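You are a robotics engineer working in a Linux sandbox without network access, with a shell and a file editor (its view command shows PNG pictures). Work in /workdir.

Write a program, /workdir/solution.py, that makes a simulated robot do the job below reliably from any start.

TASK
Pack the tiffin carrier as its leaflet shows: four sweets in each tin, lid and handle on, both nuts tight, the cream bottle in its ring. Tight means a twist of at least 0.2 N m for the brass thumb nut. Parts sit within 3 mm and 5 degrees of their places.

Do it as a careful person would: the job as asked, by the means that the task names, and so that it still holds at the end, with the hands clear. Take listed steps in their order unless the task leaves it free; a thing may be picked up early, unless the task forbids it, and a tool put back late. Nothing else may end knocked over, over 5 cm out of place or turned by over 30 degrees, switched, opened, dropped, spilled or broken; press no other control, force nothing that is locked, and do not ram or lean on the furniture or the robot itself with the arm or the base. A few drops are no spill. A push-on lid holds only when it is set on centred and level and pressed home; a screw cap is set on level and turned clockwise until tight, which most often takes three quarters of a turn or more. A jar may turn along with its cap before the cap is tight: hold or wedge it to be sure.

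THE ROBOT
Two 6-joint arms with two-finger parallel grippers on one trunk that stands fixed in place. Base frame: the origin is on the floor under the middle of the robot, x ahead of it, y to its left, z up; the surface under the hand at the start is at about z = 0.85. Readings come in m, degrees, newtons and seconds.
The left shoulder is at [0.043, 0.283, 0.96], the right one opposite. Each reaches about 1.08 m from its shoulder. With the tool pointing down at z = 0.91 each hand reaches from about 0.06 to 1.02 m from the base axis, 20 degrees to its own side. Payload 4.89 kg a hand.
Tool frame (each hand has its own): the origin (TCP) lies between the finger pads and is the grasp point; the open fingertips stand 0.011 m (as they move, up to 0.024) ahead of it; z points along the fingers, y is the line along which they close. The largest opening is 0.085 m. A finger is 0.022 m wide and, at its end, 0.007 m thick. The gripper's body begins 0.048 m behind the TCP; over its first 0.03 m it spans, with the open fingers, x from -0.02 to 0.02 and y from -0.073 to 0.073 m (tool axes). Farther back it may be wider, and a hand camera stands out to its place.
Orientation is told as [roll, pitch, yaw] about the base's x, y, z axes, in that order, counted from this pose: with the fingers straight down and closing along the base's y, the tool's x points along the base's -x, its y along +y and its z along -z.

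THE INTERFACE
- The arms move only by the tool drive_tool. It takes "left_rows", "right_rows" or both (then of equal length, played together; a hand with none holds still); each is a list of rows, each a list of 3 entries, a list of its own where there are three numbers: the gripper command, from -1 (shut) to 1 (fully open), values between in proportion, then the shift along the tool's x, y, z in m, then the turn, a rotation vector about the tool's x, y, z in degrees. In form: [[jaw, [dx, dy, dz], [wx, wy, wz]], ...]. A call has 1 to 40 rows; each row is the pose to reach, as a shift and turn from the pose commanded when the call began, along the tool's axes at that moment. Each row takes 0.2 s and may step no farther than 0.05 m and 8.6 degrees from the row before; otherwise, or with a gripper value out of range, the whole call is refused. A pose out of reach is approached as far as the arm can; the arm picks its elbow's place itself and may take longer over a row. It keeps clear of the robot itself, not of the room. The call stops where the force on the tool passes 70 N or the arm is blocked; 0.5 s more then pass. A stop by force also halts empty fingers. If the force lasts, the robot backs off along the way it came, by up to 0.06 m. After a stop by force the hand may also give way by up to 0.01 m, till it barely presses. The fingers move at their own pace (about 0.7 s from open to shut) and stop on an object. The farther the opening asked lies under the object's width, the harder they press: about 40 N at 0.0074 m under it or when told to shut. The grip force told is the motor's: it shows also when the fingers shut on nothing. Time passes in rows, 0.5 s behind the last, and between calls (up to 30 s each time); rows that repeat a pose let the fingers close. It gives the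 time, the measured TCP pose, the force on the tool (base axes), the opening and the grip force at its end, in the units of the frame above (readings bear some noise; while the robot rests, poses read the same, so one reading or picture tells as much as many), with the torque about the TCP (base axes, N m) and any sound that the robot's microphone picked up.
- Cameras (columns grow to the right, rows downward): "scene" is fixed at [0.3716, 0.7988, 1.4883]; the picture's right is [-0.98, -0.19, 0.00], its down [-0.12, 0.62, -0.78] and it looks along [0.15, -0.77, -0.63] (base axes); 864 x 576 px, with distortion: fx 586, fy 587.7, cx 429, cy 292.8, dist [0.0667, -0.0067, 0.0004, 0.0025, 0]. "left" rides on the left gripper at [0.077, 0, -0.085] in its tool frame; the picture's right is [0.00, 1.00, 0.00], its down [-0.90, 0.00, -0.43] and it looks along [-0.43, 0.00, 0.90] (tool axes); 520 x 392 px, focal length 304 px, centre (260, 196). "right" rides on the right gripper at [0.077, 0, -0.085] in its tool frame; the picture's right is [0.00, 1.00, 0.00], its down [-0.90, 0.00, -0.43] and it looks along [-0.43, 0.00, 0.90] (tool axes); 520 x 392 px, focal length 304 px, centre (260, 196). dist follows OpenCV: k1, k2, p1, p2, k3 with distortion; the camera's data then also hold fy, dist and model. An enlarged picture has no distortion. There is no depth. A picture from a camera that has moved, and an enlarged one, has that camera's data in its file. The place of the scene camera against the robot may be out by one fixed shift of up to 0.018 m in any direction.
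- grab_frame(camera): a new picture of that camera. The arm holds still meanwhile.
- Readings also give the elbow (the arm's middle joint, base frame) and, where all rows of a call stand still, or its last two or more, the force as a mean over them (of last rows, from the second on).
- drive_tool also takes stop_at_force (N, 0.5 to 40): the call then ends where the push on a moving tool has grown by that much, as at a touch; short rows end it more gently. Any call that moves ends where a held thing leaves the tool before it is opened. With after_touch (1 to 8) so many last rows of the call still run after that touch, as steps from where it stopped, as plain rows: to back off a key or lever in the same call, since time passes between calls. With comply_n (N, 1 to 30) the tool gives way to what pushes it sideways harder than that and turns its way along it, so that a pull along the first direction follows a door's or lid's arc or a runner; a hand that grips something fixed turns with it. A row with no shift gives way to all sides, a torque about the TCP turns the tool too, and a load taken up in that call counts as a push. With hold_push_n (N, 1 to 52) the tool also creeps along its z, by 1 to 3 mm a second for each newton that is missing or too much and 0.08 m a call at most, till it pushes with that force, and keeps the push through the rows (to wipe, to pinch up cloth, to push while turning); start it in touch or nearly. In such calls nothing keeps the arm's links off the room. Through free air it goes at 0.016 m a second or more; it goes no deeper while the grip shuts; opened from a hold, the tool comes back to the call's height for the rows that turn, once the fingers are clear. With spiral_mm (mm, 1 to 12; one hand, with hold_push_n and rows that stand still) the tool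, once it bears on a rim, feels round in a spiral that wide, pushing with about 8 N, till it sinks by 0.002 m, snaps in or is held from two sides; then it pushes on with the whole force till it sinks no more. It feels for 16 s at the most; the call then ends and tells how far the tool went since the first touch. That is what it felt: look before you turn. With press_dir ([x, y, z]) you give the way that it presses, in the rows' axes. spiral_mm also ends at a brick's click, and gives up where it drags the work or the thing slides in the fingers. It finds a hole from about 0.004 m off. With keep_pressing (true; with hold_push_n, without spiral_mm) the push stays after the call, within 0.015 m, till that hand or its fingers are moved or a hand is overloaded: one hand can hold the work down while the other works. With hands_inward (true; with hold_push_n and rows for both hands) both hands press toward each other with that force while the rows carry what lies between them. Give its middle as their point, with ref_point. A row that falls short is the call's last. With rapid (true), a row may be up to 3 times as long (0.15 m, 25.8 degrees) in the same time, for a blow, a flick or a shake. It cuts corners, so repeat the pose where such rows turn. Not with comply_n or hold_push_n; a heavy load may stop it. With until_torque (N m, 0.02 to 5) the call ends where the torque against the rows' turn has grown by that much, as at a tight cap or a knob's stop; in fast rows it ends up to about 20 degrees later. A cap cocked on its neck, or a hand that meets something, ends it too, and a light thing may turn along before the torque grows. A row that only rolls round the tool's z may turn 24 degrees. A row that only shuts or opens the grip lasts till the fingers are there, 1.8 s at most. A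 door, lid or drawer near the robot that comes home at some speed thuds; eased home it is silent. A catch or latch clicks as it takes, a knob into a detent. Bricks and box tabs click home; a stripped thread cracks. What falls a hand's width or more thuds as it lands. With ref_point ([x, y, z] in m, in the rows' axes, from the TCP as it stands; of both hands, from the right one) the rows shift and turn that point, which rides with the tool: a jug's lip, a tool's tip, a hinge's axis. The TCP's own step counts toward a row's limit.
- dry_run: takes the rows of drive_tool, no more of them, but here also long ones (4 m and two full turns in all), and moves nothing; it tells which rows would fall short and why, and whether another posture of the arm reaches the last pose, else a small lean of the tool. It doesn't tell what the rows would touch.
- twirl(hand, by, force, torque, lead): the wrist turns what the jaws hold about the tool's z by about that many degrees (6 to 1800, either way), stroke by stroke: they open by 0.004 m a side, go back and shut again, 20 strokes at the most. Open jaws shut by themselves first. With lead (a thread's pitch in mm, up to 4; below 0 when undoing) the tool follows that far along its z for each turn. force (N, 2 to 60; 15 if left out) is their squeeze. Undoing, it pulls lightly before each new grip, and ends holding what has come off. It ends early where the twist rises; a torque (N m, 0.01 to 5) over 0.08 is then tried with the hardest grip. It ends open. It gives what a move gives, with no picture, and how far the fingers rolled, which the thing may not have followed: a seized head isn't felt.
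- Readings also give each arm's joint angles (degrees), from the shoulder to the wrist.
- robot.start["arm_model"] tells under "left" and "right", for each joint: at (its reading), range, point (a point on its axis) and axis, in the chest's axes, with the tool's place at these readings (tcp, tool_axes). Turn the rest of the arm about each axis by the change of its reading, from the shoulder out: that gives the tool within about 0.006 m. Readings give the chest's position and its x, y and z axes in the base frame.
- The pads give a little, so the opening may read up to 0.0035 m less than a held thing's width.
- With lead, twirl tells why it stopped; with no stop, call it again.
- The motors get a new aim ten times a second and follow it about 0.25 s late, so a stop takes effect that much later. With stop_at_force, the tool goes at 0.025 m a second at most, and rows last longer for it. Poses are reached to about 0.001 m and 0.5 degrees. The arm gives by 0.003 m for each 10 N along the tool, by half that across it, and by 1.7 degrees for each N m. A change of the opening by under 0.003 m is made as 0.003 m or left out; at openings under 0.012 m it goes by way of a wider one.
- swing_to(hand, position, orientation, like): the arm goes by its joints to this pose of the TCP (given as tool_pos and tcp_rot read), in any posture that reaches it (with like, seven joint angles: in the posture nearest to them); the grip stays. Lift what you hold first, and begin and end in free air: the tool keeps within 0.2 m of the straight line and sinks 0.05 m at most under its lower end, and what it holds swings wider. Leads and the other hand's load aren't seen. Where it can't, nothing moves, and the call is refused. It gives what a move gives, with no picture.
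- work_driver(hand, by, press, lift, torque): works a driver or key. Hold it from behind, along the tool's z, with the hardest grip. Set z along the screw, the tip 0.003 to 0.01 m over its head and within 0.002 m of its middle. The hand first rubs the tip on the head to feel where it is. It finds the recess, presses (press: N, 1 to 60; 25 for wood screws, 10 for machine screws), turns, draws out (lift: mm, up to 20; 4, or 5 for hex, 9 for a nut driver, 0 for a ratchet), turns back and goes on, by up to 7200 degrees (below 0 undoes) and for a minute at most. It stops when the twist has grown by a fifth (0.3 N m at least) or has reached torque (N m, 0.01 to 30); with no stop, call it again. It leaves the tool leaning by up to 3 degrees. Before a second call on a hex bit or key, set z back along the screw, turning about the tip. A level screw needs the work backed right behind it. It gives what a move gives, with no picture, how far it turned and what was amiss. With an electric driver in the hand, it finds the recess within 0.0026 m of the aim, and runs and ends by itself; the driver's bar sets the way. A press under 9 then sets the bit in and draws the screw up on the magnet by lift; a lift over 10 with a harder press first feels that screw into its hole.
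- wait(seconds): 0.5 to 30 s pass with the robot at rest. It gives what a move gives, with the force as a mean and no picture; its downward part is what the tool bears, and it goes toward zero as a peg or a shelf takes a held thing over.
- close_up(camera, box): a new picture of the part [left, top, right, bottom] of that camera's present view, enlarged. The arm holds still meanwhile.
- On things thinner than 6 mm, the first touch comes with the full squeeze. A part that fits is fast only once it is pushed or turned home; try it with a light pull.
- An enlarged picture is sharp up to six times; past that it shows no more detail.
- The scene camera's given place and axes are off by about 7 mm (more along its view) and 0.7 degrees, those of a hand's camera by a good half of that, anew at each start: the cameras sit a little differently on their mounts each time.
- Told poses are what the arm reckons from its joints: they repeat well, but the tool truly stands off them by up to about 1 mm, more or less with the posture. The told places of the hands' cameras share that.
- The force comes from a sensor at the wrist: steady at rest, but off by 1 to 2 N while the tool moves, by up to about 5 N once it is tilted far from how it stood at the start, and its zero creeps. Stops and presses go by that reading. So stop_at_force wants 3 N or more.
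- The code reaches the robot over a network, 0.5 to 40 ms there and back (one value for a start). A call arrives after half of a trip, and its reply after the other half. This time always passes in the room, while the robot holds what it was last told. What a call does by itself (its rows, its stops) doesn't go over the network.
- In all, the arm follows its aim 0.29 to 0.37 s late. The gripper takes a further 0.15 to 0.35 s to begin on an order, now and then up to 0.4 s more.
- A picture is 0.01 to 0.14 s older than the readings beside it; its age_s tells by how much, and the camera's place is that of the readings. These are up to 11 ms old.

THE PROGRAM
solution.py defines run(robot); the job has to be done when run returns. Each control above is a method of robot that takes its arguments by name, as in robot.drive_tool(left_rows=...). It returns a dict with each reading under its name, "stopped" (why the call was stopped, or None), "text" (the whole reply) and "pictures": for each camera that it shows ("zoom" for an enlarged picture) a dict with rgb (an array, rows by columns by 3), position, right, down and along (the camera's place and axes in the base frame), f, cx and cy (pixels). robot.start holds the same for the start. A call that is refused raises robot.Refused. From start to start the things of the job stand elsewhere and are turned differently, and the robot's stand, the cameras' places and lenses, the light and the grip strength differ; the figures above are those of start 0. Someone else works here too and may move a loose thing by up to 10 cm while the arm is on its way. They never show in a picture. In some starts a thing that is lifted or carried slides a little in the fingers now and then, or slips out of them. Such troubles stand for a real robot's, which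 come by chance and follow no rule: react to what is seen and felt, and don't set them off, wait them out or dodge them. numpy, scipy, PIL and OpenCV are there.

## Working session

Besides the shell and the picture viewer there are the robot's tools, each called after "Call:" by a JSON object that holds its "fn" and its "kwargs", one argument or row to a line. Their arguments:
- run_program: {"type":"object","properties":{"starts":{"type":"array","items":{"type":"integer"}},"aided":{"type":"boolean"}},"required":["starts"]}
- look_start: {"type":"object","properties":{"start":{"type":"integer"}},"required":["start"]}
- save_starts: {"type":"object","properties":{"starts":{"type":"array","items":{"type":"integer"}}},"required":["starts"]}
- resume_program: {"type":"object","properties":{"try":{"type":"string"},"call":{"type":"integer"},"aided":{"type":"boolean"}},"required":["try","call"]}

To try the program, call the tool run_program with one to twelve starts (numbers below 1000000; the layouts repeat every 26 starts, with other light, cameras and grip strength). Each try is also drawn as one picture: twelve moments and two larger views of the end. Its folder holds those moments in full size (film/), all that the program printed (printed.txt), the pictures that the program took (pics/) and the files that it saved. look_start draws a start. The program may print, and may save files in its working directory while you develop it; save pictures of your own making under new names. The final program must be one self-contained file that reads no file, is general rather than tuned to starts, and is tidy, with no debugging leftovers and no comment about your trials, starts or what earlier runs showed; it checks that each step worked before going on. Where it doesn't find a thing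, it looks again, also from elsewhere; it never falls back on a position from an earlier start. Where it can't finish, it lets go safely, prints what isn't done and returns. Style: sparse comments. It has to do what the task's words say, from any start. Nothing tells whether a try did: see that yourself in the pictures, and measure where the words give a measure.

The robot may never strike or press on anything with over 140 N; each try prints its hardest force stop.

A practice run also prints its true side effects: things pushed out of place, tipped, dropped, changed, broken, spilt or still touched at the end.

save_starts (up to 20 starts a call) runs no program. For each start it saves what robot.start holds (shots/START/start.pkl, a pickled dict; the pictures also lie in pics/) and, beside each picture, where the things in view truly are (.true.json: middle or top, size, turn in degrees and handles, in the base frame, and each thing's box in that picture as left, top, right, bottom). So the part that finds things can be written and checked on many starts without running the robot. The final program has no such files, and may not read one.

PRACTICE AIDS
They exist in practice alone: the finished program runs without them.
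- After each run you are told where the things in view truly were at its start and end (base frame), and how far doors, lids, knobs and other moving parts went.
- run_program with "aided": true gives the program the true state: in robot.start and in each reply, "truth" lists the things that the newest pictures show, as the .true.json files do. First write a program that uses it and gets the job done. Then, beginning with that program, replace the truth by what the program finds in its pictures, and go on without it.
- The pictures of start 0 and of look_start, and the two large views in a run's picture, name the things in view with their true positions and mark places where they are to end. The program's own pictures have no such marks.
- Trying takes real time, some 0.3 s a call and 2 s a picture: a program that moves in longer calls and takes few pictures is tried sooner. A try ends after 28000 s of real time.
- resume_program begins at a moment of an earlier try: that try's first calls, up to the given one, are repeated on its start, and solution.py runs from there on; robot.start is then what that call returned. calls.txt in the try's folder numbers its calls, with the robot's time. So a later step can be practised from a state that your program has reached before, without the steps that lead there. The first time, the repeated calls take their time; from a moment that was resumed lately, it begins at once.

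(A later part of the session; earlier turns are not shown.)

```bash
cd /workdir; cat src/20_vision.py src/25_parts.py
```

```text
# ---------------------------------------------------------------- pictures

def fingertip(opening):
    return np.interp(opening / MM, [5, 20, 36, 45, 60, 85], [24, 23.8, 22.7, 21.5, 18.9, 10.6]) * MM


def gripper_boxes(opening):
    """The hand as boxes (x0, x1, y0, y1, z0, z1) in the tool frame: first the fingers, then the rest."""
    h, tip = opening / MM / 2, fingertip(opening) / MM
    finger = [(-11, 11, h, h + 7, tip - 38, tip), (-8, 8, h, h + 14, tip - 45, tip - 8),
              (-19.5, 19.5, h + 3, h + 21, tip - 62, tip - 37), (-14, 14, h + 3, h + 36, tip - 62, tip - 41),
              (-14, 14, h + 3, min(60 + h / 3, 74), -90, tip - 60)]
    mirrored = [(a, b, -d, -c, e, f) for a, b, c, d, e, f in finger]
    body = [(-20, 20, -42, 42, -110, -48), (-38, 38, -38, 38, -200, -98), (-55, -29, -17, 17, -118, -82),
            (38, 96, -14, 14, -125, -82)]
    return np.array(finger + mirrored + body) * MM


def corners(boxes):
    return np.array([corner for box in boxes.reshape(-1, 3, 2) for corner in itertools.product(*box)])


class View:
    """A picture from a hand camera, with the camera's mounting error corrected."""

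    def __init__(self, picture, fix, opening):
        u, _, vt = np.linalg.svd(np.column_stack([picture['right'], picture['down'], picture['along']]))
        self.told = Pose(picture['position'], u @ vt)
        self.rgb, self.focal = np.ascontiguousarray(picture['rgb']), picture['f']
        self.centre = vec(picture['cx'], picture['cy']) - 0.5
        self.correct(fix)
        self.cache = {}
        self.clear = np.zeros(self.rgb.shape[:2], np.uint8)
        self.clear[3:-3, 3:-3] = 1
        tool = self.told @ MOUNT.inverse()
        for box in gripper_boxes(opening)[:10]:
            self.hide(tool(corners(box)))

    def hide(self, points):
        outline = cv2.convexHull(np.clip(self.project(points), -9000, 9000).astype(np.int32))
        cv2.fillConvexPoly(self.clear, outline, 0)
        cv2.polylines(self.clear, [outline], True, 0, max(int(2 * MM * self.scale(points.mean(0))), 1))

    def without(self, solids):
        view = copy.copy(self)
        view.clear = self.clear.copy()
        for solid in solids:
            view.hide(solid)
        return view

    def correct(self, fix):
        self.camera = self.told @ correction(fix)

    def project(self, points):
        d = self.camera.local(points)
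        return self.centre + self.focal * d[..., :2] / np.maximum(d[..., 2:], 0.01)

    def scale(self, point):
        """Pixels to the metre at this point."""
        return self.focal / max(self.camera.local(point)[2], 0.01)

    def sample(self, image, pixels, border=cv2.BORDER_CONSTANT):
        flat = pixels.reshape(-1, 2).astype(np.float32)
        padded = np.zeros((-(-len(flat) // 1024) * 1024 or 1024, 2), np.float32)
        padded[:len(flat)] = flat
        values = cv2.remap(image, padded.reshape(-1, 1024, 2), None, cv2.INTER_LINEAR, borderMode=border)
        return values.reshape(len(padded), -1)[:len(flat)].reshape(pixels.shape[:-1] + image.shape[2:])

    def sees(self, points):
        return self.sample(self.clear, self.project(points)) > 0

    def patch(self, point, radius):
        """The part of the picture around a point, at two pixels to the millimetre."""
        zoom, size = 2 / MM / self.scale(point), int(4 * radius / MM)
        shift = size / 2 - zoom * self.project(point)
        warp = np.c_[zoom * np.eye(2), shift]
        part = copy.copy(self)
        smooth = cv2.GaussianBlur(self.rgb, (0, 0), 0.4 / zoom) if zoom < 0.8 else self.rgb
        part.rgb = cv2.warpAffine(smooth, warp, (size, size), flags=cv2.INTER_CUBIC, borderMode=cv2.BORDER_REPLICATE)
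        part.clear = cv2.warpAffine(self.clear, warp, (size, size), flags=cv2.INTER_NEAREST)
        part.focal, part.centre, part.cache = self.focal * zoom, self.centre * zoom + shift, {}
        return part

    def cue(self, name):
        if name not in self.cache:
            rgb = self.rgb.astype(np.float32)
            r, g, b = np.moveaxis(rgb, 2, 0)
            level = rgb.mean(2) + 20
            if name == 'any':
                image = np.dstack([0.7 * np.log(level), (r - g) / level, ((r + g) / 2 - b) / level])
            else:
                image = {'blue': (b - r) / level - 0.5 * np.log(level), 'gold': ((r + g) / 2 - b) / level,
                         'steel': (b - r) / level, 'dark': -np.log(level)}[name][..., None]
            self.cache[name] = image
        return self.cache[name]

    def colours(self):
        """Hue (degrees), saturation and brightness."""
        if 'hsv' not in self.cache:
            self.cache['hsv'] = cv2.cvtColor(cv2.GaussianBlur(self.rgb, (0, 0), 1).astype(np.float32) / 255, cv2.COLOR_RGB2HSV)
        return self.cache['hsv']


def edge_field(image, blur, faint):
    """Edge directions as doubled-angle vectors: of length near one on a crisp edge, zero on plain ground and soft shadows."""
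    def gradient(sigma):
        smooth = cv2.GaussianBlur(image, (0, 0), sigma)
        return np.array([cv2.Sobel(smooth, cv2.CV_32F, *order, scale=blur / 8) for order in ((1, 0), (0, 1))])

    fine, broad = gradient(blur), gradient(4 * blur)
    crisp = np.clip(1.3 - 1.3 * (fine * broad).sum((0, 3)) / ((fine * fine).sum((0, 3)) + 1e-9), 0, 1)
    gx, gy = fine * crisp[..., None]
    xx, yy, xy = (gx * gx).sum(2), (gy * gy).sum(2), (gx * gy).sum(2)
    return np.dstack([yy - xx, -2 * xy]) / (xx + yy + faint ** 2)[..., None]


def doubled(direction):
    x, y = np.moveaxis(unit(direction), -1, 0)
    return np.stack([x * x - y * y, 2 * x * y], -1)


def find_edges(view, pixels, normal, cue, reach):
    """The offset along the normal to the best edge near each pixel, and how strong that edge is."""
    blur = max(1.0, reach / 8)
    margin = int(2 * blur) + 1
    steps = np.arange(-int(reach) - margin, int(reach) + margin + 1)
    sideways = normal[:, ::-1] * [1, -1] * 1.5 * blur
    grid = (pixels[:, None, None] + steps[:, None, None] * normal[:, None, None]
            + vec(-1, 0, 1)[:, None] * sideways[:, None, None])
    slope = np.zeros(grid.shape[:2])
    for k in np.unique(cue):
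        profile = view.sample(view.cue(EDGE_CUES[k]), grid[cue == k], cv2.BORDER_REPLICATE).mean(2)
        fall = -blur * gaussian_filter1d(profile, blur, axis=1, order=1, mode='nearest')
        slope[cue == k] = fall[..., 0] if k else norm(fall)
    peak = (slope >= np.roll(slope, 1, 1)) & (slope >= np.roll(slope, -1, 1)) & (abs(steps) <= reach)
    merit = np.sqrt(np.maximum(slope, 0)) * np.exp(-0.5 * (steps / reach) ** 2) * peak
    best = np.clip(merit.argmax(1), 1, len(steps) - 2)
    before, at, after = (slope[np.arange(len(best)), best + d] for d in (-1, 0, 1))
    offset = steps[best] + np.clip(0.5 * (before - after) / np.minimum(before - 2 * at + after, -1e-9), -1, 1)
    return offset, at * (merit.max(1) > 0)


def observe(shape, pose, view, reach):
    """Pairs the shape's visible edge points with edges of the picture."""
    points, tangent, normal, cue, shown = shape.edges(pose.local(view.camera.p))
    shown = shown & view.sees(pose(points))
    points, tangent, normal, cue = (a[shown] for a in (points, tangent, normal, cue))
    pixels = view.project(pose(points))
    across = unit(view.project(pose(points + 1e-4 * tangent)) - pixels)[:, ::-1] * [1, -1]
    across *= np.where((across * (view.project(pose(points + 1e-4 * normal)) - pixels)).sum(1) < 0, -1, 1)[:, None]
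    offset, strength = find_edges(view, pixels, across, cue, max(reach * view.scale(pose.p), 2.0))
    return points, pixels + offset[:, None] * across, across, strength > 0.012


def misfit(pose, view, points, found, across):
    """Edge errors in metres, and how they change with the pose and with the camera's mounting."""
    world = pose(points)
    d = view.camera.local(world)
    error = ((view.project(world) - found) * across).sum(1) * d[:, 2] / view.focal
    pull = np.column_stack([across, -(across * d[:, :2]).sum(1) / d[:, 2]])
    push = pull @ view.camera.R.T
    return error, np.hstack([push, np.cross(world - pose.p, push), -pull, -np.cross(d, pull)])


def fit(shape, start, views, slack, reaches=(4, 2, 1), axes=np.eye(3), fix=None):
    """Fits a shape to edges in several views. slack: the doubt about start (mm and degrees, in these axes).

    Returns the pose and the share of its edges that were met. A camera correction, if given, is refined in place."""
    size = 6 if fix is None else 12
    doubt = block_diag(axes * slack[:3] * MM, axes * np.radians(slack[3:]), np.eye(3) * 5 * MM, np.eye(3) * 0.012)[:size, :size]
    x = np.zeros(6) if fix is None else np.r_[np.zeros(6), fix]
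    pose, share = start, 0.0
    for reach in np.array(reaches) * MM:
        seen = [observe(shape, pose, view, reach) for view in views]
        good = np.concatenate([s[3] for s in seen])
        if good.sum() < 8:
            return pose, 0.0
        grain = np.concatenate([np.full(len(s[0]), 1 / view.scale(pose.p)) for s, view in zip(seen, views)])
        for _ in range(4):
            error, slope = map(np.concatenate, zip(*(misfit(pose, view, *s[:3]) for s, view in zip(seen, views))))
            width = np.maximum(reach / 4, 0.6 * grain)
            weight = good / (width ** 2 + error ** 2) / 6
            J = slope[:, :size] @ doubt
            x -= doubt @ np.linalg.solve(J.T @ (J * weight[:, None]) + np.eye(size),
                                         J.T @ (weight * error) + np.linalg.solve(doubt, x))
            pose = Pose(start.p + x[:3], Rotation.from_rotvec(x[3:6]).as_matrix() @ start.R)
            if fix is not None:
                fix[:] = x[6:]
                for view in views:
                    view.correct(fix)
        share = np.mean(good & (abs(error) < np.maximum(reach / 2, grain)))
    return pose, share


# ---------------------------------------------------------------- the table from above

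CELL = 2 * MM
GRID = np.stack(np.meshgrid(np.arange(0.16, 1.0, CELL), np.arange(-0.7, 0.7, CELL), [0.0]), -1)[:, :, 0]


def from_above(view, image, z):
    pixels = view.project(GRID + z * UP)
    return view.sample(image, pixels, cv2.BORDER_REPLICATE), view.sample(view.clear, pixels)


def mean_map(maps):
    total = sum(image * clear[..., None] for image, clear in maps)
    return (total / np.maximum(sum(clear for _, clear in maps), 1)[..., None]).astype(np.float32)


class Map:
    """Several views laid over each other at a chosen height."""

    def __init__(self, views):
        self.views, self.levels = views, {}

    def edges(self, z):
        if z not in self.levels:
            maps = [from_above(view, view.cue('any'), z) for view in self.views]
            fields = [(edge_field(image, 0.7, 0.03), cv2.erode(clear, np.ones((5, 5)))) for image, clear in maps]
            self.levels[z] = cv2.GaussianBlur(mean_map(fields), (0, 0), 0.8)
        return self.levels[z]

    def colour(self, test, z):
        maps = [from_above(view, test(view.colours()).astype(np.float32), z) for view in self.views]
        return mean_map([(image[..., None], clear) for image, clear in maps])[..., 0]

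    def match(self, shape, yaws, base=BOARD):
        """For every cell, how well the shape fits there at its best yaw, and that yaw."""
        points, tangent = shape.edges(10 * UP)[:2]
        levels = np.round(points[:, 2] / (8 * MM))
        half = int(norm(points[:, :2]).max() / CELL) + 2
        scores = np.zeros((len(yaws),) + GRID.shape[:2], np.float32)
        for score, yaw in zip(scores, yaws):
            cells = np.round(points @ spin(yaw).T / CELL).astype(int) + half
            for level in np.unique(levels):
                at = levels == level
                field = self.edges(round(base + points[at, 2].mean(), 3))
                kernel = np.zeros((2 * half + 1, 2 * half + 1, 2), np.float32)
                np.add.at(kernel, (cells[at, 1], cells[at, 0]), doubled((tangent[at] @ spin(yaw).T)[:, :2]) / len(points))
                score += sum(cv2.filter2D(field[..., c], -1, kernel[..., c]) for c in (0, 1))
        return scores.max(0), np.array(yaws)[scores.argmax(0)]


def tint(low, high, pale, strong=1.01, dark=0.08):
    """A test for pixels whose hue lies from low to high and whose saturation lies from pale to strong."""
    return lambda hsv: (((hsv[..., 0] - low) % 360 <= high - low) & (hsv[..., 1] >= pale) & (hsv[..., 1] < strong)
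                        & (hsv[..., 2] > dark))


WOOD = tint(20, 48, 0.27, dark=0.2)
BLUE = tint(180, 250, 0.15)
PURPLE = tint(250, 320, 0.25)
GREEN = tint(62, 150, 0.35)
RED = tint(-20, 12, 0.45)
AMBER = tint(22, 56, 0.42)
BRASS = tint(32, 70, 0.72, dark=0.02)
WHITE = tint(0, 360, 0, 0.33, 0.33)
PALE = tint(0, 360, 0, 0.33, 0.15)
GREY = tint(0, 360, 0, 0.4, 0)


def peaks(score, spacing, least):
    """Cells of local best scores, the best first."""
    rows, columns = np.nonzero((score == maximum_filter(score, int(spacing / CELL))) & (score > least))
    return sorted(zip(rows, columns), key=lambda cell: -score[cell])


STANCES = [(turn(heading(yaw) * tilt) @ UP, odds)
           for tilt, step, odds in ((0, 360, 1), (24, 30, 0.65), (48, 30, 0.65), (86, 15, 0.9), (180, 360, 0.8))
           for yaw in range(0, 360, step)]


class Board:
    """The wooden board; its middle and axes are those of pose."""

    def __init__(self, scene):
        wood = (scene.colour(WOOD, BOARD) > 0.4).astype(np.float32)
        size = np.round(2 * BOARD_HALF / CELL).astype(int)
        cover = cv2.boxFilter(wood, -1, (size[0], size[1]), borderType=cv2.BORDER_CONSTANT)
        if cover.max() < 0.35:
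            raise Trouble('the board was not seen')
        start = Pose(GRID[np.unravel_index(cover.argmax(), cover.shape)] + BOARD * UP)
        self.pose, _ = fit(BOARD_EDGE, start, scene.views, (15, 15, 0.01, 0.01, 0.01, 3), (25, 12, 5))

    def inset(self, points):
        """How far inside the board's edge the points lie."""
        return (BOARD_HALF - abs(self.pose.local(points)[..., :2])).min(-1)

    def outward(self, point):
        """The way out over the nearest edge."""
        local = self.pose.local(point)[:2]
        k = np.argmin(BOARD_HALF - abs(local))
        return self.pose.R[:, k] * np.sign(local[k])

    def stances(self, spot):
        """Ways in which a small part may rest near this spot: its axis, the ground's height and how likely that is."""
        inset, out = self.inset(spot), self.outward(spot)
        for ground, possible in ((BOARD, inset > -15 * MM), (TABLE, inset < 15 * MM)):
            for axis, odds in STANCES if possible else ():
                leans_on_edge = ground == TABLE and inset > -32 * MM and unit(axis * LEVEL) @ out > 0.8
                yield axis, ground, max(odds, 0.95 * leans_on_edge)


# ---------------------------------------------------------------- parts

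def pinch(point, closing, approach, bite, width):
    """The tool pose whose fingertips pass this point by bite when they hold something this wide."""
    return Pose(point + approach * (bite - fingertip(width)), np.column_stack([np.cross(closing, approach), closing, approach]))


class Hold:
    """A way to hold a thing: the tool's pose, the thing's width there and the openings to come in and to grip with."""

    def __init__(self, pose, width, gap, pinched, cost):
        self.pose, self.width, self.cost = pose, width * MM, cost
        self.open, self.shut = (width + gap) * MM, max(width - pinched, 0) * MM


class Kind:
    small = soft = False

    def __init__(self, name, shape, solids):
        self.name, self.shape, self.solids = name, shape, solids
        self.body = np.vstack(solids)
        self.boxes = np.array([np.column_stack([solid.min(0), solid.max(0)]).ravel() for solid in solids])
        self.middle = (self.body.min(0) + self.body.max(0)) / 2
        self.radius = norm(self.body - self.middle).max()


class Layer(Kind):
    """A part that slides down the rods. It comes to rest with its base at seat; its holes begin at eyelet."""

    def __init__(self, name, shape, solids, seat, eyelet, grips, hue=None):
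        super().__init__(name, shape, solids)
        self.seat, self.eyelet, self.grips, self.hue = seat * MM, eyelet * MM, grips, hue

    def holds(self, pose):
        for point, across, bite, width, gap, cost in self.grips:
            for closing in (heading(across), -heading(across)):
                yield Hold(pose @ pinch(vec(*point) * MM, closing, -UP, bite * MM, width * MM), width, gap, 10, cost)


class Small(Kind):
    """A round part with a colour test for each face. Its grips (height, width, bite) are for standing and for lying."""
    small = True

    def __init__(self, name, shape, paints, grips, pinched, steady):
        super().__init__(name, shape, [turned(shape.profile / MM)])
        self.paints, self.grips, self.pinched, self.steady = paints, grips, pinched, steady
        self.soft = shape in (SWEET, PUDDING)

    def squashed(self, direction, width):
        """This kind as it looks between fingers that are this far apart."""
        kind = copy.copy(self)
        if self.soft:
            kind.shape = copy.copy(self.shape)
            kind.shape.strain = np.eye(3) - np.outer(direction, direction) * np.interp(width / MM, [20, 30.5, 32], [0.42, 0.095, 0])
        return kind

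    def holds(self, pose):
        upright, level = pose.tilt < 13, not 13 <= pose.tilt <= 165
        height, width, bite = self.grips[0 if upright else -1]
        point = pose.p + pose.axis * (height * MM - self.shape.height / 2)
        pitches = (0, 15, -15) if upright else range(-45, 46, 5)
        for yaw in range(0, 360, 10) if level else bearing(pose.axis) + vec(90, -90, 75, -75, 105, -105):
            closing = unit(heading(yaw) - (not level) * pose.axis * (pose.axis @ heading(yaw)))
            down = unit(closing * closing[2] - UP)
            for pitch, shallow, aside, gap in itertools.product(pitches, (0, 3), (0, 5), (11, 7)):
                approach = turn(closing * pitch) @ down
                askew = np.degrees(np.arccos(np.clip(-approach @ pose.axis, -1, 1)))
                tool = pinch(point, closing, approach, (bite - shallow) * MM, width * MM)
                tool = tool.shifted(tool.R[:, 0] * np.copysign(aside * MM, tool.R[2, 0] + 1e-6))
                cost = (askew / 3 + 0.6 * aside) * (8 if upright else 1) + 60 * abs(closing[2]) + 2 * shallow + (11 - gap)
                yield Hold(tool, width, gap, self.pinched, cost)


def metal(hsv):
    return GREY(hsv) | WOOD(hsv)


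def gleam(hsv):
    return BRASS(hsv) | (hsv[..., 2] > 0.8)


WALL_GRIPS = [(61 * heading(side * (90 + off)) + 48 * UP, side * (90 + off), 21, 3, 22, abs(off) / 3)
              for side in (1, -1) for off in range(-40, 41, 10)]
TINS = [Layer(f'{colour} tin', TIN, TIN_SOLIDS, 6 + 44 * k, 35, WALL_GRIPS, hue)
        for k, (colour, hue) in enumerate((('green', 88), ('yellow', 44), ('pink', 10)))]
COVER = Layer('lid', LID, LID_SOLIDS, 136.7, 6, [((0, 0, 19.8), off, 8.3, 50, 14, abs(off) / 5) for off in range(-90, 90, 15)])
YOKE = Layer('handle', HANDLE, HANDLE_SOLIDS, 146.2, 0,
             [((x, 0, 51), 90, bite, 16, 18, 19 - bite + abs(x)) for x in (0, 12, -12) for bite in (19, 14, 9)])
BASE = Kind('frame', FRAME, FRAME_SOLIDS)
SWEETS = [Small('coconut pudding', PUDDING, [GREEN, GREEN, GREEN, PALE], [(18, 33, 9)], 3.6, 20),
          Small('golden yolk sweet', SWEET, [WHITE, WHITE, AMBER, AMBER], [(18, 33, 9)], 2.8, 20),
          Small('flower dumpling', SWEET, [GREY, metal, PURPLE, PURPLE], [(18, 33, 9)], 2, 20)]
THUMB_NUT = Small('thumb nut', NUT, [BRASS, gleam] * 2 + [BRASS] * 3, [(10, 26.5, 6.5), (10, 26.5, 7.5)], 7, 20)
CREAM = Small('cream bottle', BOTTLE, [WHITE, WHITE, WHITE, RED, RED], [(66, 20.5, 9), (40, 30, 11)], 4, 5)
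SMALL = SWEETS + [THUMB_NUT, CREAM]


class Thing:
    def __init__(self, kind, pose, score=1.0):
        self.kind, self.pose, self.score = kind, pose, score

    @property
    def middle(self):
        return self.pose(self.kind.middle)

    @property
    def body(self):
        return self.pose(self.kind.body)


def fit_large(shape, start, views, slack, axes=np.eye(3), swing=90):
    """Fits a large part. Only the lugs tell how a tin or the lid is turned, so they are sought up to swing either way."""
    pose, share = fit(shape, start, views, slack, (6, 3, 1.5), axes)
    if shape in (TIN, LID):
        ears, step = (TIN_LUGS, 90) if shape is TIN else (LID_LUGS, 4)
        fits = [(fit(ears, pose.spun(yaw), views, (0.3, 0.3, 0.3, 0.2, 0.2, 2), (3, 1)), yaw)
                for yaw in wrap(np.arange(0, 180, step), 180) if abs(yaw) <= swing]
        (pose, _), _ = max(fits, key=lambda entry: entry[0][1] - 0.03 * (entry[1] != 0))
    return fit(shape, pose, views, (2, 2, 2, 2, 2, 2), (1.5, 0.8)) if share else (pose, share)


def tin_kind(pose, views):
    """Tells the tins apart by the hue of their outer wall."""
    wall, hues = turned([(59, 20), (59, 32)]), [45.0]
    for view in views:
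        facing = (unit(pose.local(view.camera.p) - wall) * unit(wall * LEVEL)).sum(1) > 0.35
        hues.extend(view.sample(view.colours(), view.project(pose(wall[facing & view.sees(pose(wall))])))[:, 0])
    return min(TINS, key=lambda kind: abs(np.median(wrap(np.array(hues) - 60)) + 60 - kind.hue))


def likeness(kind, pose, patches, shifts, blur):
    """How much the pictures look like this small part, by edges and colours, for each shift of its pose."""
    edges, faces = np.zeros((2, len(shifts))), np.zeros((len(kind.paints), 2, len(shifts)))
    for view in patches:
        eye = pose.local(view.camera.p)
        offsets = (view.project(pose.p + shifts) - view.project(pose.p))[:, None]
        points, tangent, _, _, shown = kind.shape.edges(eye)
        pixels = view.project(pose(points[shown]))
        along = doubled(view.project(pose(points[shown] + 1e-4 * tangent[shown])) - pixels)
        if blur not in view.cache:
            field = cv2.GaussianBlur(edge_field(view.cue('any'), 1.0, 0.02), (0, 0), 2 * blur)
            view.cache[blur] = np.dstack([field * view.clear[..., None], view.clear.astype(np.float32)])
        found = view.sample(view.cache[blur], pixels + offsets)
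        edges += (found[..., :2] * along).sum((1, 2)), found[..., 2].sum(1) * 0.7 + 15
        for total, test, points, area in zip(faces, kind.paints, *kind.shape.skin(eye)):
            if test not in view.cache:
                view.cache[test] = np.dstack([test(view.colours()) * view.clear, view.clear]).astype(np.float32)
            if area.any():
                pixels = view.project(pose(points[area > 0]))
                total += (area[area > 0] @ view.sample(view.cache[test], pixels + offsets)).T
    weight = np.sqrt(faces[:, 1]) + 1e-9
    return edges[0] / edges[1] * (faces[:, 0] / weight).sum(0) / weight.sum(0)


def lattice(reach, first=vec(1, 0, 0), second=vec(0, 1, 0)):
    steps = np.arange(-reach, reach + 1e-6, 2 * MM)
    return np.array([a * first + b * second for a in steps for b in steps])


def best_guess(kind, guesses, views, shifts, axes=np.eye(3)):
    """Of the guesses (pose, odds, slack) at a small part, each tried at all shifts, the one that fits the views best."""
    middle = guesses[0][0].p
    patches = [view.patch(middle, kind.radius + abs(shifts).max() + 14 * MM) for view in views]
    if not any((kind.paints[-2](view.colours()) * view.clear).sum() > 20 for view in patches):
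        return Thing(kind, guesses[0][0], 0)
    ranked, found = [], []
    for pose, odds, slack in guesses:
        score = likeness(kind, pose, patches, shifts, 1.0)
        ranked.append((odds * score.max(), pose.shifted(shifts[score.argmax()]), odds, slack))
    for _, guess, odds, slack in sorted(ranked, key=lambda entry: -entry[0])[:4]:
        pose, _ = fit(kind.shape, guess, patches, slack, (2.5, 1.5), axes)
        found.append(Thing(kind, pose, odds * likeness(kind, pose, patches, np.zeros((1, 3)), 0.5)[0]))
    return max(found, key=lambda thing: thing.score)


def identify(spot, views, stances, kinds=SMALL, reach=10 * MM):
    """The small part, and its pose, that best explains what the views show near a spot."""
    found, stances = [], list(stances)
    for kind in kinds:
        guesses = [(Pose([*spot[:2], ground + kind.shape.depth(axis)], turn(lean_of(axis))),
                    odds * (0.75 if kind.soft and axis[2] < -0.5 else 1),
                    (2, 2, 0.7, 0.5, 0.5, 0.5) if odds == 1 else (2, 2, 1.5, 8, 8, 8)) for axis, ground, odds in stances]
        found.append(best_guess(kind, guesses, views, lattice(reach)))
    return max(found, key=lambda thing: thing.score)
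```

```bash
cd /workdir; cat src/30_arm.py
```

```text
# ---------------------------------------------------------------- arms

ROOMY = 15 * MM


def room(boxes, pose, points):
    """The least distance, up to ROOMY, from the points to boxes that ride with pose."""
    local = pose.local(points)
    low, high = boxes[:, ::2], boxes[:, 1::2]
    local = local[((local > low.min(0) - ROOMY) & (local < high.max(0) + ROOMY)).all(1), None]
    return norm(np.maximum(np.maximum(low - local, local - high), 0)).min(initial=ROOMY)


class Arm:
    """One arm with its gripper and camera. load is the thing it holds, posed in the tool frame."""

    def __init__(self, robot, side):
        self.robot, self.side = robot, side
        self.sign = 1 if side == 'left' else -1
        self.base = vec(*robot.start['chest position']) + robot.start['arm_model'][side]['point'][0]
        self.focal = robot.start['pictures'][side]['f']
        self.home = Pose([0.4, 0.47 * self.sign, 1.15], DOWN)
        self.fix, self.calibrated = np.zeros(6), False
        self.read(robot.start)
        self.aim = self.pose
        self.opening, self.lost = 85 * MM, False
        self.other = self.load = self.hold = self.gripped = self.bias = None

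    def read(self, reply):
        def get(name):
            return np.array(reply[f'{self.side}_{name}'], float)
        if f'{self.side}_tool_pos' in reply:
            self.pose = Pose(get('tool_pos'), Rotation.from_euler('xyz', get('tcp_rot'), degrees=True).as_matrix() @ DOWN)
            self.force, self.torque = get('force'), get('ft_torque')
            self.width, self.squeeze = float(get('grip_width')), float(get('finger_force'))
        return reply

    @property
    def parked(self):
        return self.aim.gap(self.home)[0] < 0.02

    def azimuth(self, pose):
        reach = (pose.backed(0.242).p - self.base)[:2]
        return bearing(reach) - np.degrees(np.arcsin(min(0.133 / norm(reach), 1)))

    def wrist(self, pose):
        """The middles of the two wrist joints and of the forearm's end."""
        across = heading(self.azimuth(pose) + 90)
        outer = pose.backed(0.242).p
        inner = outer - 0.1 * unit(np.cross(pose.axis, across))
        return np.array([outer, inner, inner - 0.133 * across])

    def wrist_turn(self, pose):
        return wrap(yaw_and_lean(pose.R)[0] - self.azimuth(pose))

    def stretch(self, pose):
        """The share of the arm's length that this pose needs."""
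        return norm(self.wrist(pose)[2] - self.base) / 0.817

    def reaches(self, pose):
        return (0.3 < self.stretch(pose) < 0.985 and abs(self.wrist_turn(pose)) < 165 and pose.p[0] > 0.27
                and pose.axis @ heading(self.azimuth(pose)) > -0.39 and tilt_of(-pose.axis) < 49)

    def effort(self, pose):
        """How awkward a pose is for this arm."""
        if not self.reaches(pose):
            return np.inf
        return abs(self.wrist_turn(pose)) / 25 + 200 * max(self.stretch(pose) - 0.88, 0) + 60 * max(-self.sign * pose.p[1], 0)

    def manages(self, pose):
        """Has the robot itself check a pose that lies near its body or at the end of its reach."""
        if min(pose.p[0], *self.wrist(pose)[:, 0]) > 0.33 and self.stretch(pose) < 0.96 or not self.other.parked:
            return True
        poses = self.path([self.lowered_to_reach(pose.raised(0.1), pose.p[2])], 0.1)[::-3][::-1] + [pose]
        short = re.search(r'fall short: row ([\d, ]+)', self.robot.dry_run(**self.rows(poses))['text'])
        return not short or int(re.findall(r'\d+', short[1])[-1]) < len(poses) - 1

    def lowered_to_reach(self, pose, lowest):
        while self.stretch(pose) > 0.98 and pose.p[2] > lowest:
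            pose = pose.at_height(max(pose.p[2] - 3 * MM, lowest))
        return pose

    def clearance(self, pose, opening, obstacles, load=None):
        wrist = min(norm(obstacles - joint).min() for joint in self.wrist(pose)) - 0.065
        return min(wrist, room(gripper_boxes(opening), pose, obstacles),
                   room(load.kind.boxes, pose @ load.pose, obstacles) if load else ROOMY)

    def droop(self, pose):
        """How far the hand and its load hang below the TCP."""
        points = np.vstack([corners(gripper_boxes(0))] + ([self.load.body] if self.load else []))
        return pose.p[2] - pose(points)[:, 2].min()

    def vantage(self, target, eye, lowest, yaw=0, aside=(0, 0)):
        """A tool pose whose camera looks at the target from eye, or from as near to it as the arm reaches."""
        sight = unit(tool_axes(yaw) @ CAMERA_AXES @ vec(*aside, 1))
        for back in np.arange(0, 0.5, 0.01):
            point = eye + back * unit((vec(0.4, self.base[1], 0) - eye) * LEVEL)
            point[2] = max(eye[2] - back, min(eye[2], lowest + 0.09))
            R = turn_onto(sight, unit(target - point)) @ tool_axes(yaw)
            pose = Pose(point - R @ CAMERA_AT, R)
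            pose = pose.at_height(max(pose.p[2], lowest))
            if self.reaches(pose):
                return pose
        return None

    def path(self, goals, step, start=None):
        """Poses through the goals; the tool turns the way round that the wrist allows."""
        poses, a = [], start or self.aim
        for b in goals:
            ends = [np.r_[q.p, self.azimuth(q) + self.wrist_turn(q), yaw_and_lean(q.R)[1]] for q in (a, b)]
            way = ends[1] - ends[0]
            count = int(max(norm(way[:3]) / step, np.hypot(way[3], norm(way[4:])) / 7.5)) + 1
            for s in ends[0] + np.arange(1, count + 1)[:, None] / count * way:
                poses.append(Pose(s[:3], tool_axes(s[3], s[4:])))
            a = b
        return poses

    def track(self, goal, share):
        """Rows count from the commanded pose, which is not told: follow it, and let the readings pull on it."""
        distance, angle = goal.gap(self.pose)
        share = 1 if distance > 8 * MM or angle > 3 else share
        self.aim = Pose(goal.p + share * (self.pose.p - goal.p),
                        goal.R @ turn(share * turn_vector(goal.R.T @ self.pose.R)))

    def rows(self, poses):
        jaw, rows, last = float(np.clip(self.opening / 0.0425 - 1, -1, 1)), [], np.zeros(3)
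        for pose in poses:
            short = turn_vector(self.aim.R.T @ pose.R)
            last = min(short, short - 360 * unit(short), key=lambda way: norm(way - last))
            rows.append([jaw, self.aim.local(pose.p).tolist(), last.tolist()])
        return {self.side + '_rows': rows}

    def play(self, poses, free=True, **options):
        """Drives through the poses. Returns why the motion was stopped, or None."""
        while poses:
            batch = list(itertools.takewhile(lambda q: self.aim.gap(q)[1] < 170, poses[:40]))
            reply = self.read(self.robot.drive_tool(**self.rows(batch), **options))
            if reply['stopped']:
                self.aim = self.pose
                self.lost |= 'left the tool' in reply['stopped']
                return reply['stopped']
            self.track(batch[-1], 0.3 * free)
            poses = poses[len(batch):]
            if poses and batch[-1].gap(self.aim)[0] > 8 * MM:
                return 'out of reach'
        return None

    def move(self, *goals, step=0.045):
        stopped = self.play(self.path(goals + goals[-1:], step))
        distance, angle = goals[-1].gap(self.pose)
        if stopped or distance > 6 * MM or angle > 3:
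            raise Trouble(f'the {self.side} arm did not arrive ({stopped or "out of reach"})')

    def touch(self, goal, force=3, step=4 * MM):
        """Moves gently towards the goal. Returns whether something was met on the way."""
        return bool(self.play(self.path([goal], step), stop_at_force=force))

    def grip(self, opening):
        self.opening = opening
        for _ in range(3):
            if not self.play([self.aim] * 3, free=False):
                break

    def twirl(self, angle, torque):
        """Screws down what lies between the jaws. Returns how far they turned, and whether they met the torque."""
        rolled, stopped = 0, None
        for _ in range(4):
            if angle - rolled > 20 and not stopped:
                reply = self.read(self.robot.twirl(hand=self.side, by=angle - rolled, force=15, torque=torque, lead=PITCH / MM))
                rolled, stopped = rolled + abs(reply.get('fingers rolled', 0)), reply['stopped']
        self.aim, self.opening = self.pose, max(self.width, 39 * MM)
        return rolled, 'torque asked' in (stopped or '')

    def empty(self):
        """Whether the load is plainly gone; a soft one is too yielding to tell by the opening."""
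        return self.lost or not self.load.kind.soft and self.width < self.opening + 0.8 * MM

    def holds_squarely(self):
        return abs(self.load.pose.p[0]) < 3 * MM and self.load.pose.tilt > 176

    def look(self, box=None):
        if box is None:
            picture = self.robot.grab_frame(camera=self.side)['pictures'][self.side]
        else:
            picture = self.robot.close_up(camera=self.side, box=[int(round(v)) for v in box])['pictures']['zoom']
        return View(picture, self.fix, self.width)

    def look_at(self, point, radius, past_load=True):
        """An enlarged picture of what lies within radius of the point."""
        d = (self.pose @ MOUNT @ correction(self.fix)).local(point)
        half = PICTURE / 2 * np.clip(radius / max(d[2], 0.01) * self.focal / (PICTURE[1] / 2), 1 / 6, 1)
        middle = np.clip(PICTURE / 2 + self.focal * d[:2] / max(d[2], 0.01), half, PICTURE - half)
        view = self.look(np.r_[middle - half, middle + half])
        return view.without(map(self.pose @ self.load.pose, self.load.kind.solids)) if self.load and past_load else view

    def take(self, kind, pose, hold, tighter):
        self.hold, self.load, self.lost = hold, Thing(kind, self.pose.inverse() @ pose), False
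        self.grip(max(hold.shut - tighter, 0))
        if kind.small:
            self.load.pose.p[1] = 0
            self.gripped = self.load.pose
            self.bias = self.load_seen()[0].p - self.gripped.p

    def load_seen(self):
        """The load's pose in the tool frame as a new picture shows it, and whether it shows there clearly."""
        kind, tool = self.load.kind, self.pose.R
        pose = self.pose @ (self.gripped if kind.small else self.load.pose)
        view = self.look_at(pose(kind.middle), kind.radius + 10 * MM, past_load=False)
        if kind.small:
            slides = np.outer(np.arange(-4, 11, 2) * MM, tool[:, 2])
            found = best_guess(kind.squashed(tool[:, 1] @ pose.R, self.width), [(pose, 1, (0.4, 0.6, 3, 0.1, 0.1, 0.1))],
                               [view], slides, tool)
            return self.pose.inverse() @ found.pose, found.score > 0.15
        grip = self.pose(UP * 15 * MM)
        starts = [Pose(grip + R @ (pose.p - grip), R @ pose.R) for R in (turn(tool[:, 1] * pitch) for pitch in (0, -6, 6))]
        fits = [fit_large(kind.shape, start, [view], (3, 2, 3, 3, 3, 3), tool, 16) for start in starts]
        pose, share = max(fits, key=lambda entry: entry[1] + 0.04 * (entry is fits[0]))
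        return self.pose.inverse() @ pose, share > 0.4

    def regard_load(self):
        """Measures how the load sits in the fingers now."""
        pose, clear = self.load_seen()
        if self.empty() or not clear:
            raise Trouble(f'the {self.load.kind.name} has slipped')
        self.load.pose = Pose(pose.p - self.bias, self.gripped.R) if self.load.kind.small else pose
```

```bash
cd /workdir; cat src/40_cell.py
```

```text
# ---------------------------------------------------------------- the work place

def surroundings():
    """Keep-out points in the board's frame: its edge, the leaning leaflet and the clutter at both ends."""
    wall = block((0, 0), (-600, 600), (0, 280), step=10)
    wall[:, 0] = 218 * MM + (wall[:, 2] + 8 * MM) * np.tan(np.radians(30))
    edge = [block((x, x), (-400, 400), (0, 0)) for x in (165, -165)] + [block((-165, 165), (y, y), (0, 0)) for y in (400, -400)]
    ends = [block((0, 250), (515, 515), (0, 130), step=10), block((90, 240), (-530, -422), (18, 18), step=10),
            block((245, 245), (-540, -290), (0, 55), step=10)]
    return np.unique(np.vstack([wall] + edge + ends), axis=0)


def cheapest(options, penalty, allowed=lambda option: True):
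    """The allowed (cost, option) that is cheapest once its penalty is added."""
    best = np.inf, None
    for cost, option in sorted(options, key=lambda entry: entry[0]):
        if cost >= best[0]:
            break
        total = cost + penalty(option)
        if total < best[0] and allowed(option):
            best = total, option
    return best


class Carrier:
    """The frame with what has been packed so far; those things are posed in the frame's own axes."""

    def __init__(self):
        self.pose = None
        self.layers = [Thing(BASE, Pose([0, 0, 0]))]
        self.sweets, self.nuts, self.tight, self.bottle = {}, {}, False, None

    @property
    def top(self):
        return self.layers[-1]

    @property
    def top_pose(self):
        return self.pose @ self.top.pose

    @property
    def height(self):
        return BOARD + max(ROD_TOP, self.top.body[:, 2].max())

    @property
    def free_slots(self):
        return [slot for slot in SLOTS if slot not in self.sweets] if self.top.kind in TINS else []

    @property
    def filling(self):
        return SWEETS[TINS.index(self.top.kind)]

    @property
    def body(self):
        fitted = [thing.body for thing in self.layers + list(self.nuts.values()) + [self.bottle] if thing]
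        return self.pose(np.vstack(fitted + [self.top.pose(thing.body) for thing in self.sweets.values()]))

    @property
    def bare_rods(self):
        return [side for side in (1, -1) if side not in self.nuts]

    def outline(self):
        if self.top.kind in TINS:
            return tin_outline(self.free_slots)
        return HANDLE_ON_LID if self.top.kind is YOKE else self.top.kind.shape

    def carries(self, thing):
        return norm(self.pose.local(thing.middle)[:2]) < 70 * MM

    def follow(self, top):
        """Places the frame under its top layer, which was seen at this pose."""
        frame = top @ self.top.pose.inverse()
        self.pose = Pose([*(top.p - frame.R @ (self.top.pose.p * LEVEL))[:2], BOARD], spin(frame.yaw))

    def measure(self, views, slack=(3, 3, 1, 0.3, 0.3, 2), least=0.4):
        """Fits the top layer and then the rods."""
        views = [view.without(self.pose(nut.body) for nut in self.nuts.values()) for view in views]
        top, share = fit(self.outline(), self.top_pose, views, slack, (5, 2.5, 1.2))
        if share < least:
            raise Trouble('the carrier is not where it was')
        self.follow(top)
        if self.bare_rods:
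            rods = rods_outline(np.clip(self.top.body[:, 2].max() / MM + 2, 120, 166), self.bare_rods)
            self.pose, _ = fit(rods, self.pose, views, (0.8, 0.8, 0.3, 0.01, 0.01, 0.5), (2.5, 1.2))
        if self.top.kind is not BASE:
            self.top.pose = self.pose.inverse() @ top


class Cell:
    """Knows where things are, and moves the arms among them."""

    def __init__(self, robot):
        self.arms = [Arm(robot, 'left'), Arm(robot, 'right')]
        self.arms[0].other, self.arms[1].other = self.arms[::-1]
        self.carrier, self.loose, self.board, self.surveys = Carrier(), [], None, 0

    def obstacles(self, near, radius=0.4, without=None):
        if self.board is None:
            return vec(0, 0, 0)[None]
        groups = [self.board.pose(SURROUNDINGS)] + [thing.body for thing in self.loose if thing is not without]
        points = np.vstack(groups + ([self.carrier.body] if self.carrier.pose else []))
        return points[norm((points - near)[:, :2]) < radius]

    def route(self, arm, goal, pull):
        """Up, across and down, drawn in towards the arm's base by pull; lower where the arm would not reach."""
        ends = arm.aim, goal
        height = self.carrier.height + 14 * MM + max(map(arm.droop, ends))
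        inward = [q.shifted(pull * unit((arm.base - q.p) * LEVEL)) for q in ends if pull]
        high = [q.at_height(max(q.p[2], height)) for q in (arm.aim, *inward, goal)]
        return [arm.lowered_to_reach(q, min(q.p[2] for q in ends)) for q in high[:1] + arm.path(high[1:], 0.04, high[0])]

    def park(self, arm):
        if not arm.parked:
            self.travel(arm, arm.home)

    def go(self, arm, goal, opening=None):
        self.park(arm.other)
        if opening is not None:
            arm.opening = opening
        self.travel(arm, goal)

    def travel(self, arm, goal):
        obstacles = self.obstacles((arm.aim.p + goal.p) / 2, norm(goal.p - arm.aim.p) / 2 + 0.5)

        def tightness(route):
            least = min(arm.clearance(q, max(arm.width, arm.opening), obstacles, arm.load) for q in route[1:-1] or route)
            return 1 / least - 1 / ROOMY if least > 2.5 * MM else np.inf

        _, route = cheapest([(200 * pull, self.route(arm, goal, pull)) for pull in (0, 0.06, 0.12, 0.2)], tightness)
        if route is None:
            raise Trouble('there is no free way')
        up = route[:1] * 2 if route[0].p[2] > arm.aim.p[2] + MM else []
        over = route[-1:] * 2 if route[-1].p[2] > goal.p[2] + MM else []
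        arm.move(*up, *route[1:-1], *over, goal)

    def view_from(self, arm, target, eye, **options):
        """Takes the camera to eye, or as near as it gets. Returns whether it came there."""
        pose = arm.vantage(target, eye, self.carrier.height + 40 * MM, **options)
        self.park(arm.other)
        if pose is None or not arm.manages(pose):
            return False
        try:
            self.go(arm, pose, None if arm.load else 85 * MM)
        except Trouble:
            return False
        return True

    def circle_round(self, arm, target, radius, count=3, without=None):
        """Enlarged views of the target from several sides where nothing stands in the way."""
        obstacles, views = self.obstacles(target, 0.25, without) - target, []
        height = max(self.carrier.height + 0.12 - target[2], 0.2)
        eyes = [vec(-back, side, height) for back, side in ((0.1, 0.1), (0.03, 0), (0.1, -0.1), (0.02, 0.13), (0.02, -0.13), (0.16, 0))]

        def hidden(eye):
            along = obstacles @ unit(eye)
            return np.sum((along > 20 * MM) & (norm(np.cross(obstacles, unit(eye))) < 15 * MM)) > 40

        chosen = sorted(eyes, key=hidden)[:count]
        for eye in sorted(chosen, key=lambda eye: eye[1] * np.sign(target[1] - arm.aim.p[1])):
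            if self.view_from(arm, target, target + eye):
                views.append(arm.look_at(target, radius))
        if not views:
            raise Trouble('a view is out of reach')
        return views

    def prepare(self):
        """Finds the board, and corrects each hand camera's mounting by looking at a tin from all round."""
        views = []
        for arm in self.arms:
            arm.move(arm.vantage(vec(0.54, 0.24 * arm.sign, BOARD), vec(0.42, 0.24 * arm.sign, 1.40), 1.2))
            views.append(arm.look())
        scene = Map(views)
        self.board = Board(scene)
        score, yaws = scene.match(TIN, range(0, 180, 10))
        cells = peaks(score * (self.board.inset(GRID) > -0.1), 0.1, 0.2)[:3]
        tins = [Pose(GRID[cell] + BOARD * UP, spin(yaws[cell])) for cell in cells]
        for arm in self.arms:
            tins.sort(key=lambda tin: norm(tin.p - self.board.pose(vec(0, 0.2 * arm.sign, 0))))
            arm.calibrated = arm.calibrated or any(self.calibrate(arm, tin) for tin in tins)
            if not arm.calibrated:
                raise Trouble('no tin was seen')

    def calibrate(self, arm, tin):
        target, views = tin.p + 0.03 * UP, []
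        for yaw, back, height, aside in ((0, 0.08, 0.40, (-0.4 * arm.sign, -0.25)), (-75, 0.06, 0.31, (0, 0)),
                                         (-60, 0.13, 0.27, (-0.3, -0.2)), (0, 0.05, 0.28, (0, 0)), (0, 0.24, 0.25, (0, 0)),
                                         (60, 0.13, 0.27, (0.3, -0.2)), (75, 0.06, 0.31, (0, 0))):
            if self.view_from(arm, target, target - back * heading(yaw) + height * UP, yaw=yaw, aside=aside):
                views.append(arm.look_at(target, 0.085))
        arm.fix[:] = 0
        tin, _ = fit(Outline(TIN_RIM), tin, views, (10, 10, 3, 2, 2, 0.01), (12, 6, 3), fix=arm.fix)
        return fit(TIN, tin, views, (3, 3, 3, 2, 2, 10), (4, 2, 1, 0.6), fix=arm.fix)[1] > 0.7

    def survey(self):
        """Looks over the whole board, each time from somewhere else, and lists what lies about."""
        views, tiles = [], []
        dx, dy = ((0, 0), (-0.03, 0.06), (0.02, -0.05))[self.surveys % 3]
        self.surveys += 1
        for arm in sorted(self.arms, key=lambda arm: arm.parked):
            for back, ahead, side in ((-0.16, -0.07, 0.08), (0.05, 0.11, 0.08), (0.05, 0.11, 0.36), (-0.16, -0.07, 0.36)):
                y = (side + dy) * arm.sign
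                if self.view_from(arm, self.board.pose(vec(ahead, y, 0)), self.board.pose(vec(back + dx, y, 0.38))):
                    views.append(arm.look())
                    tiles += [arm.look((x, y, x + 200, y + 151)) for x in (0, 160, 320) for y in (0, 120, 240)]
        scene = Map(views)
        self.board, self.loose = Board(scene), []
        free = (self.board.inset(GRID) > -0.12) & (abs(self.board.pose.local(GRID)[..., 0]) < 0.235)
        self.find_large(scene, tiles, free)
        self.find_small(scene, tiles, free)

    def find_large(self, scene, tiles, free):
        def find(shape, yaws, area, base=BOARD):
            score, yaw = scene.match(shape, yaws, base)
            cell = np.unravel_index((score * area).argmax(), area.shape)
            if score[cell] < 0.3:
                return None
            pose = Pose(GRID[cell] + base * UP, spin(yaw[cell]))
            views = [view for view in tiles if view.sees(pose(shape.table[:, :3])).mean() > 0.4]
            pose, share = fit_large(shape, pose, views or scene.views, (4, 4, 3, 3, 3, 5))
            return pose if share > 0.35 else None

        def claim(body):
            outline = cv2.convexHull(np.round((body[:, :2] - GRID[0, 0, :2]) / CELL).astype(np.int32))
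            free[cv2.dilate(cv2.fillConvexPoly(np.zeros(free.shape, np.uint8), outline, 1), np.ones((5, 5))) > 0] = False

        carrier = self.carrier
        if carrier.top.kind is not BASE:
            top = carrier.top_pose
            near = norm((GRID - top.p) * LEVEL) < 0.13
            carrier.follow(find(carrier.outline(), top.yaw + np.arange(-30, 31, 5), near, top.p[2]) or top)
            claim(carrier.pose(FRAME_SOLIDS[0]))
        for kind in (TINS + [COVER, YOKE])[len(carrier.layers) - 1:]:
            if kind is YOKE and carrier.top.kind is BASE:
                frame = find(FRAME, range(45, 136, 5), free)
                if not frame:
                    raise Trouble('the frame was not seen')
                carrier.follow(frame)
                claim(frame(FRAME_SOLIDS[0]))
            pose = find(kind.shape, range(0, 180, 4 if kind is YOKE else 10), free)
            if pose:
                self.loose.append(Thing(tin_kind(pose, scene.views) if kind in TINS else kind, pose))
                for solid in kind.solids:
                    claim(pose(solid))
        for solid in FRAME_SOLIDS:
            claim(carrier.pose(solid))

    def stances(self, spot):
        for tin in [thing.pose for thing in self.loose if thing.kind in TINS] + [self.carrier.top_pose] * (self.carrier.top.kind in TINS):
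            if norm(tin.local(spot)[:2]) < 52 * MM:
                return [(axis, tin.p[2] + (9 if odds == 1 else 12) * MM, odds) for axis, odds in STANCES]
        return list(self.board.stances(spot))

    def find_small(self, scene, tiles, free):
        carrier = self.carrier
        searches = [(GRID[cell] + (BOARD + 12 * MM) * UP, SMALL, 10 * MM) for cell in peaks(scene.match(ROUND, [0])[0] * free, 0.045, 0.04)[:28]]
        for slot in carrier.free_slots + [(0, 0)] * bool(carrier.free_slots):
            searches.append((carrier.top_pose(vec(*slot, 25) * MM), [carrier.filling], 14 * MM))
        packed = [carrier.top_pose(sweet.middle) for sweet in carrier.sweets.values()]
        for spot, kinds, reach in searches:
            views = [view for view in tiles if view.sees(spot + lattice(2 * MM)[::2] * 7).all()]
            views.sort(key=lambda view: norm(view.camera.p - spot))
            thing = identify(spot, views[:6], self.stances(spot), kinds, reach) if views else None
            if thing and thing.score > 0.12 and all(norm(thing.middle - other) > 20 * MM for other in packed + [t.middle for t in self.loose]):
                self.loose.append(thing)


SURROUNDINGS = surroundings()
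```

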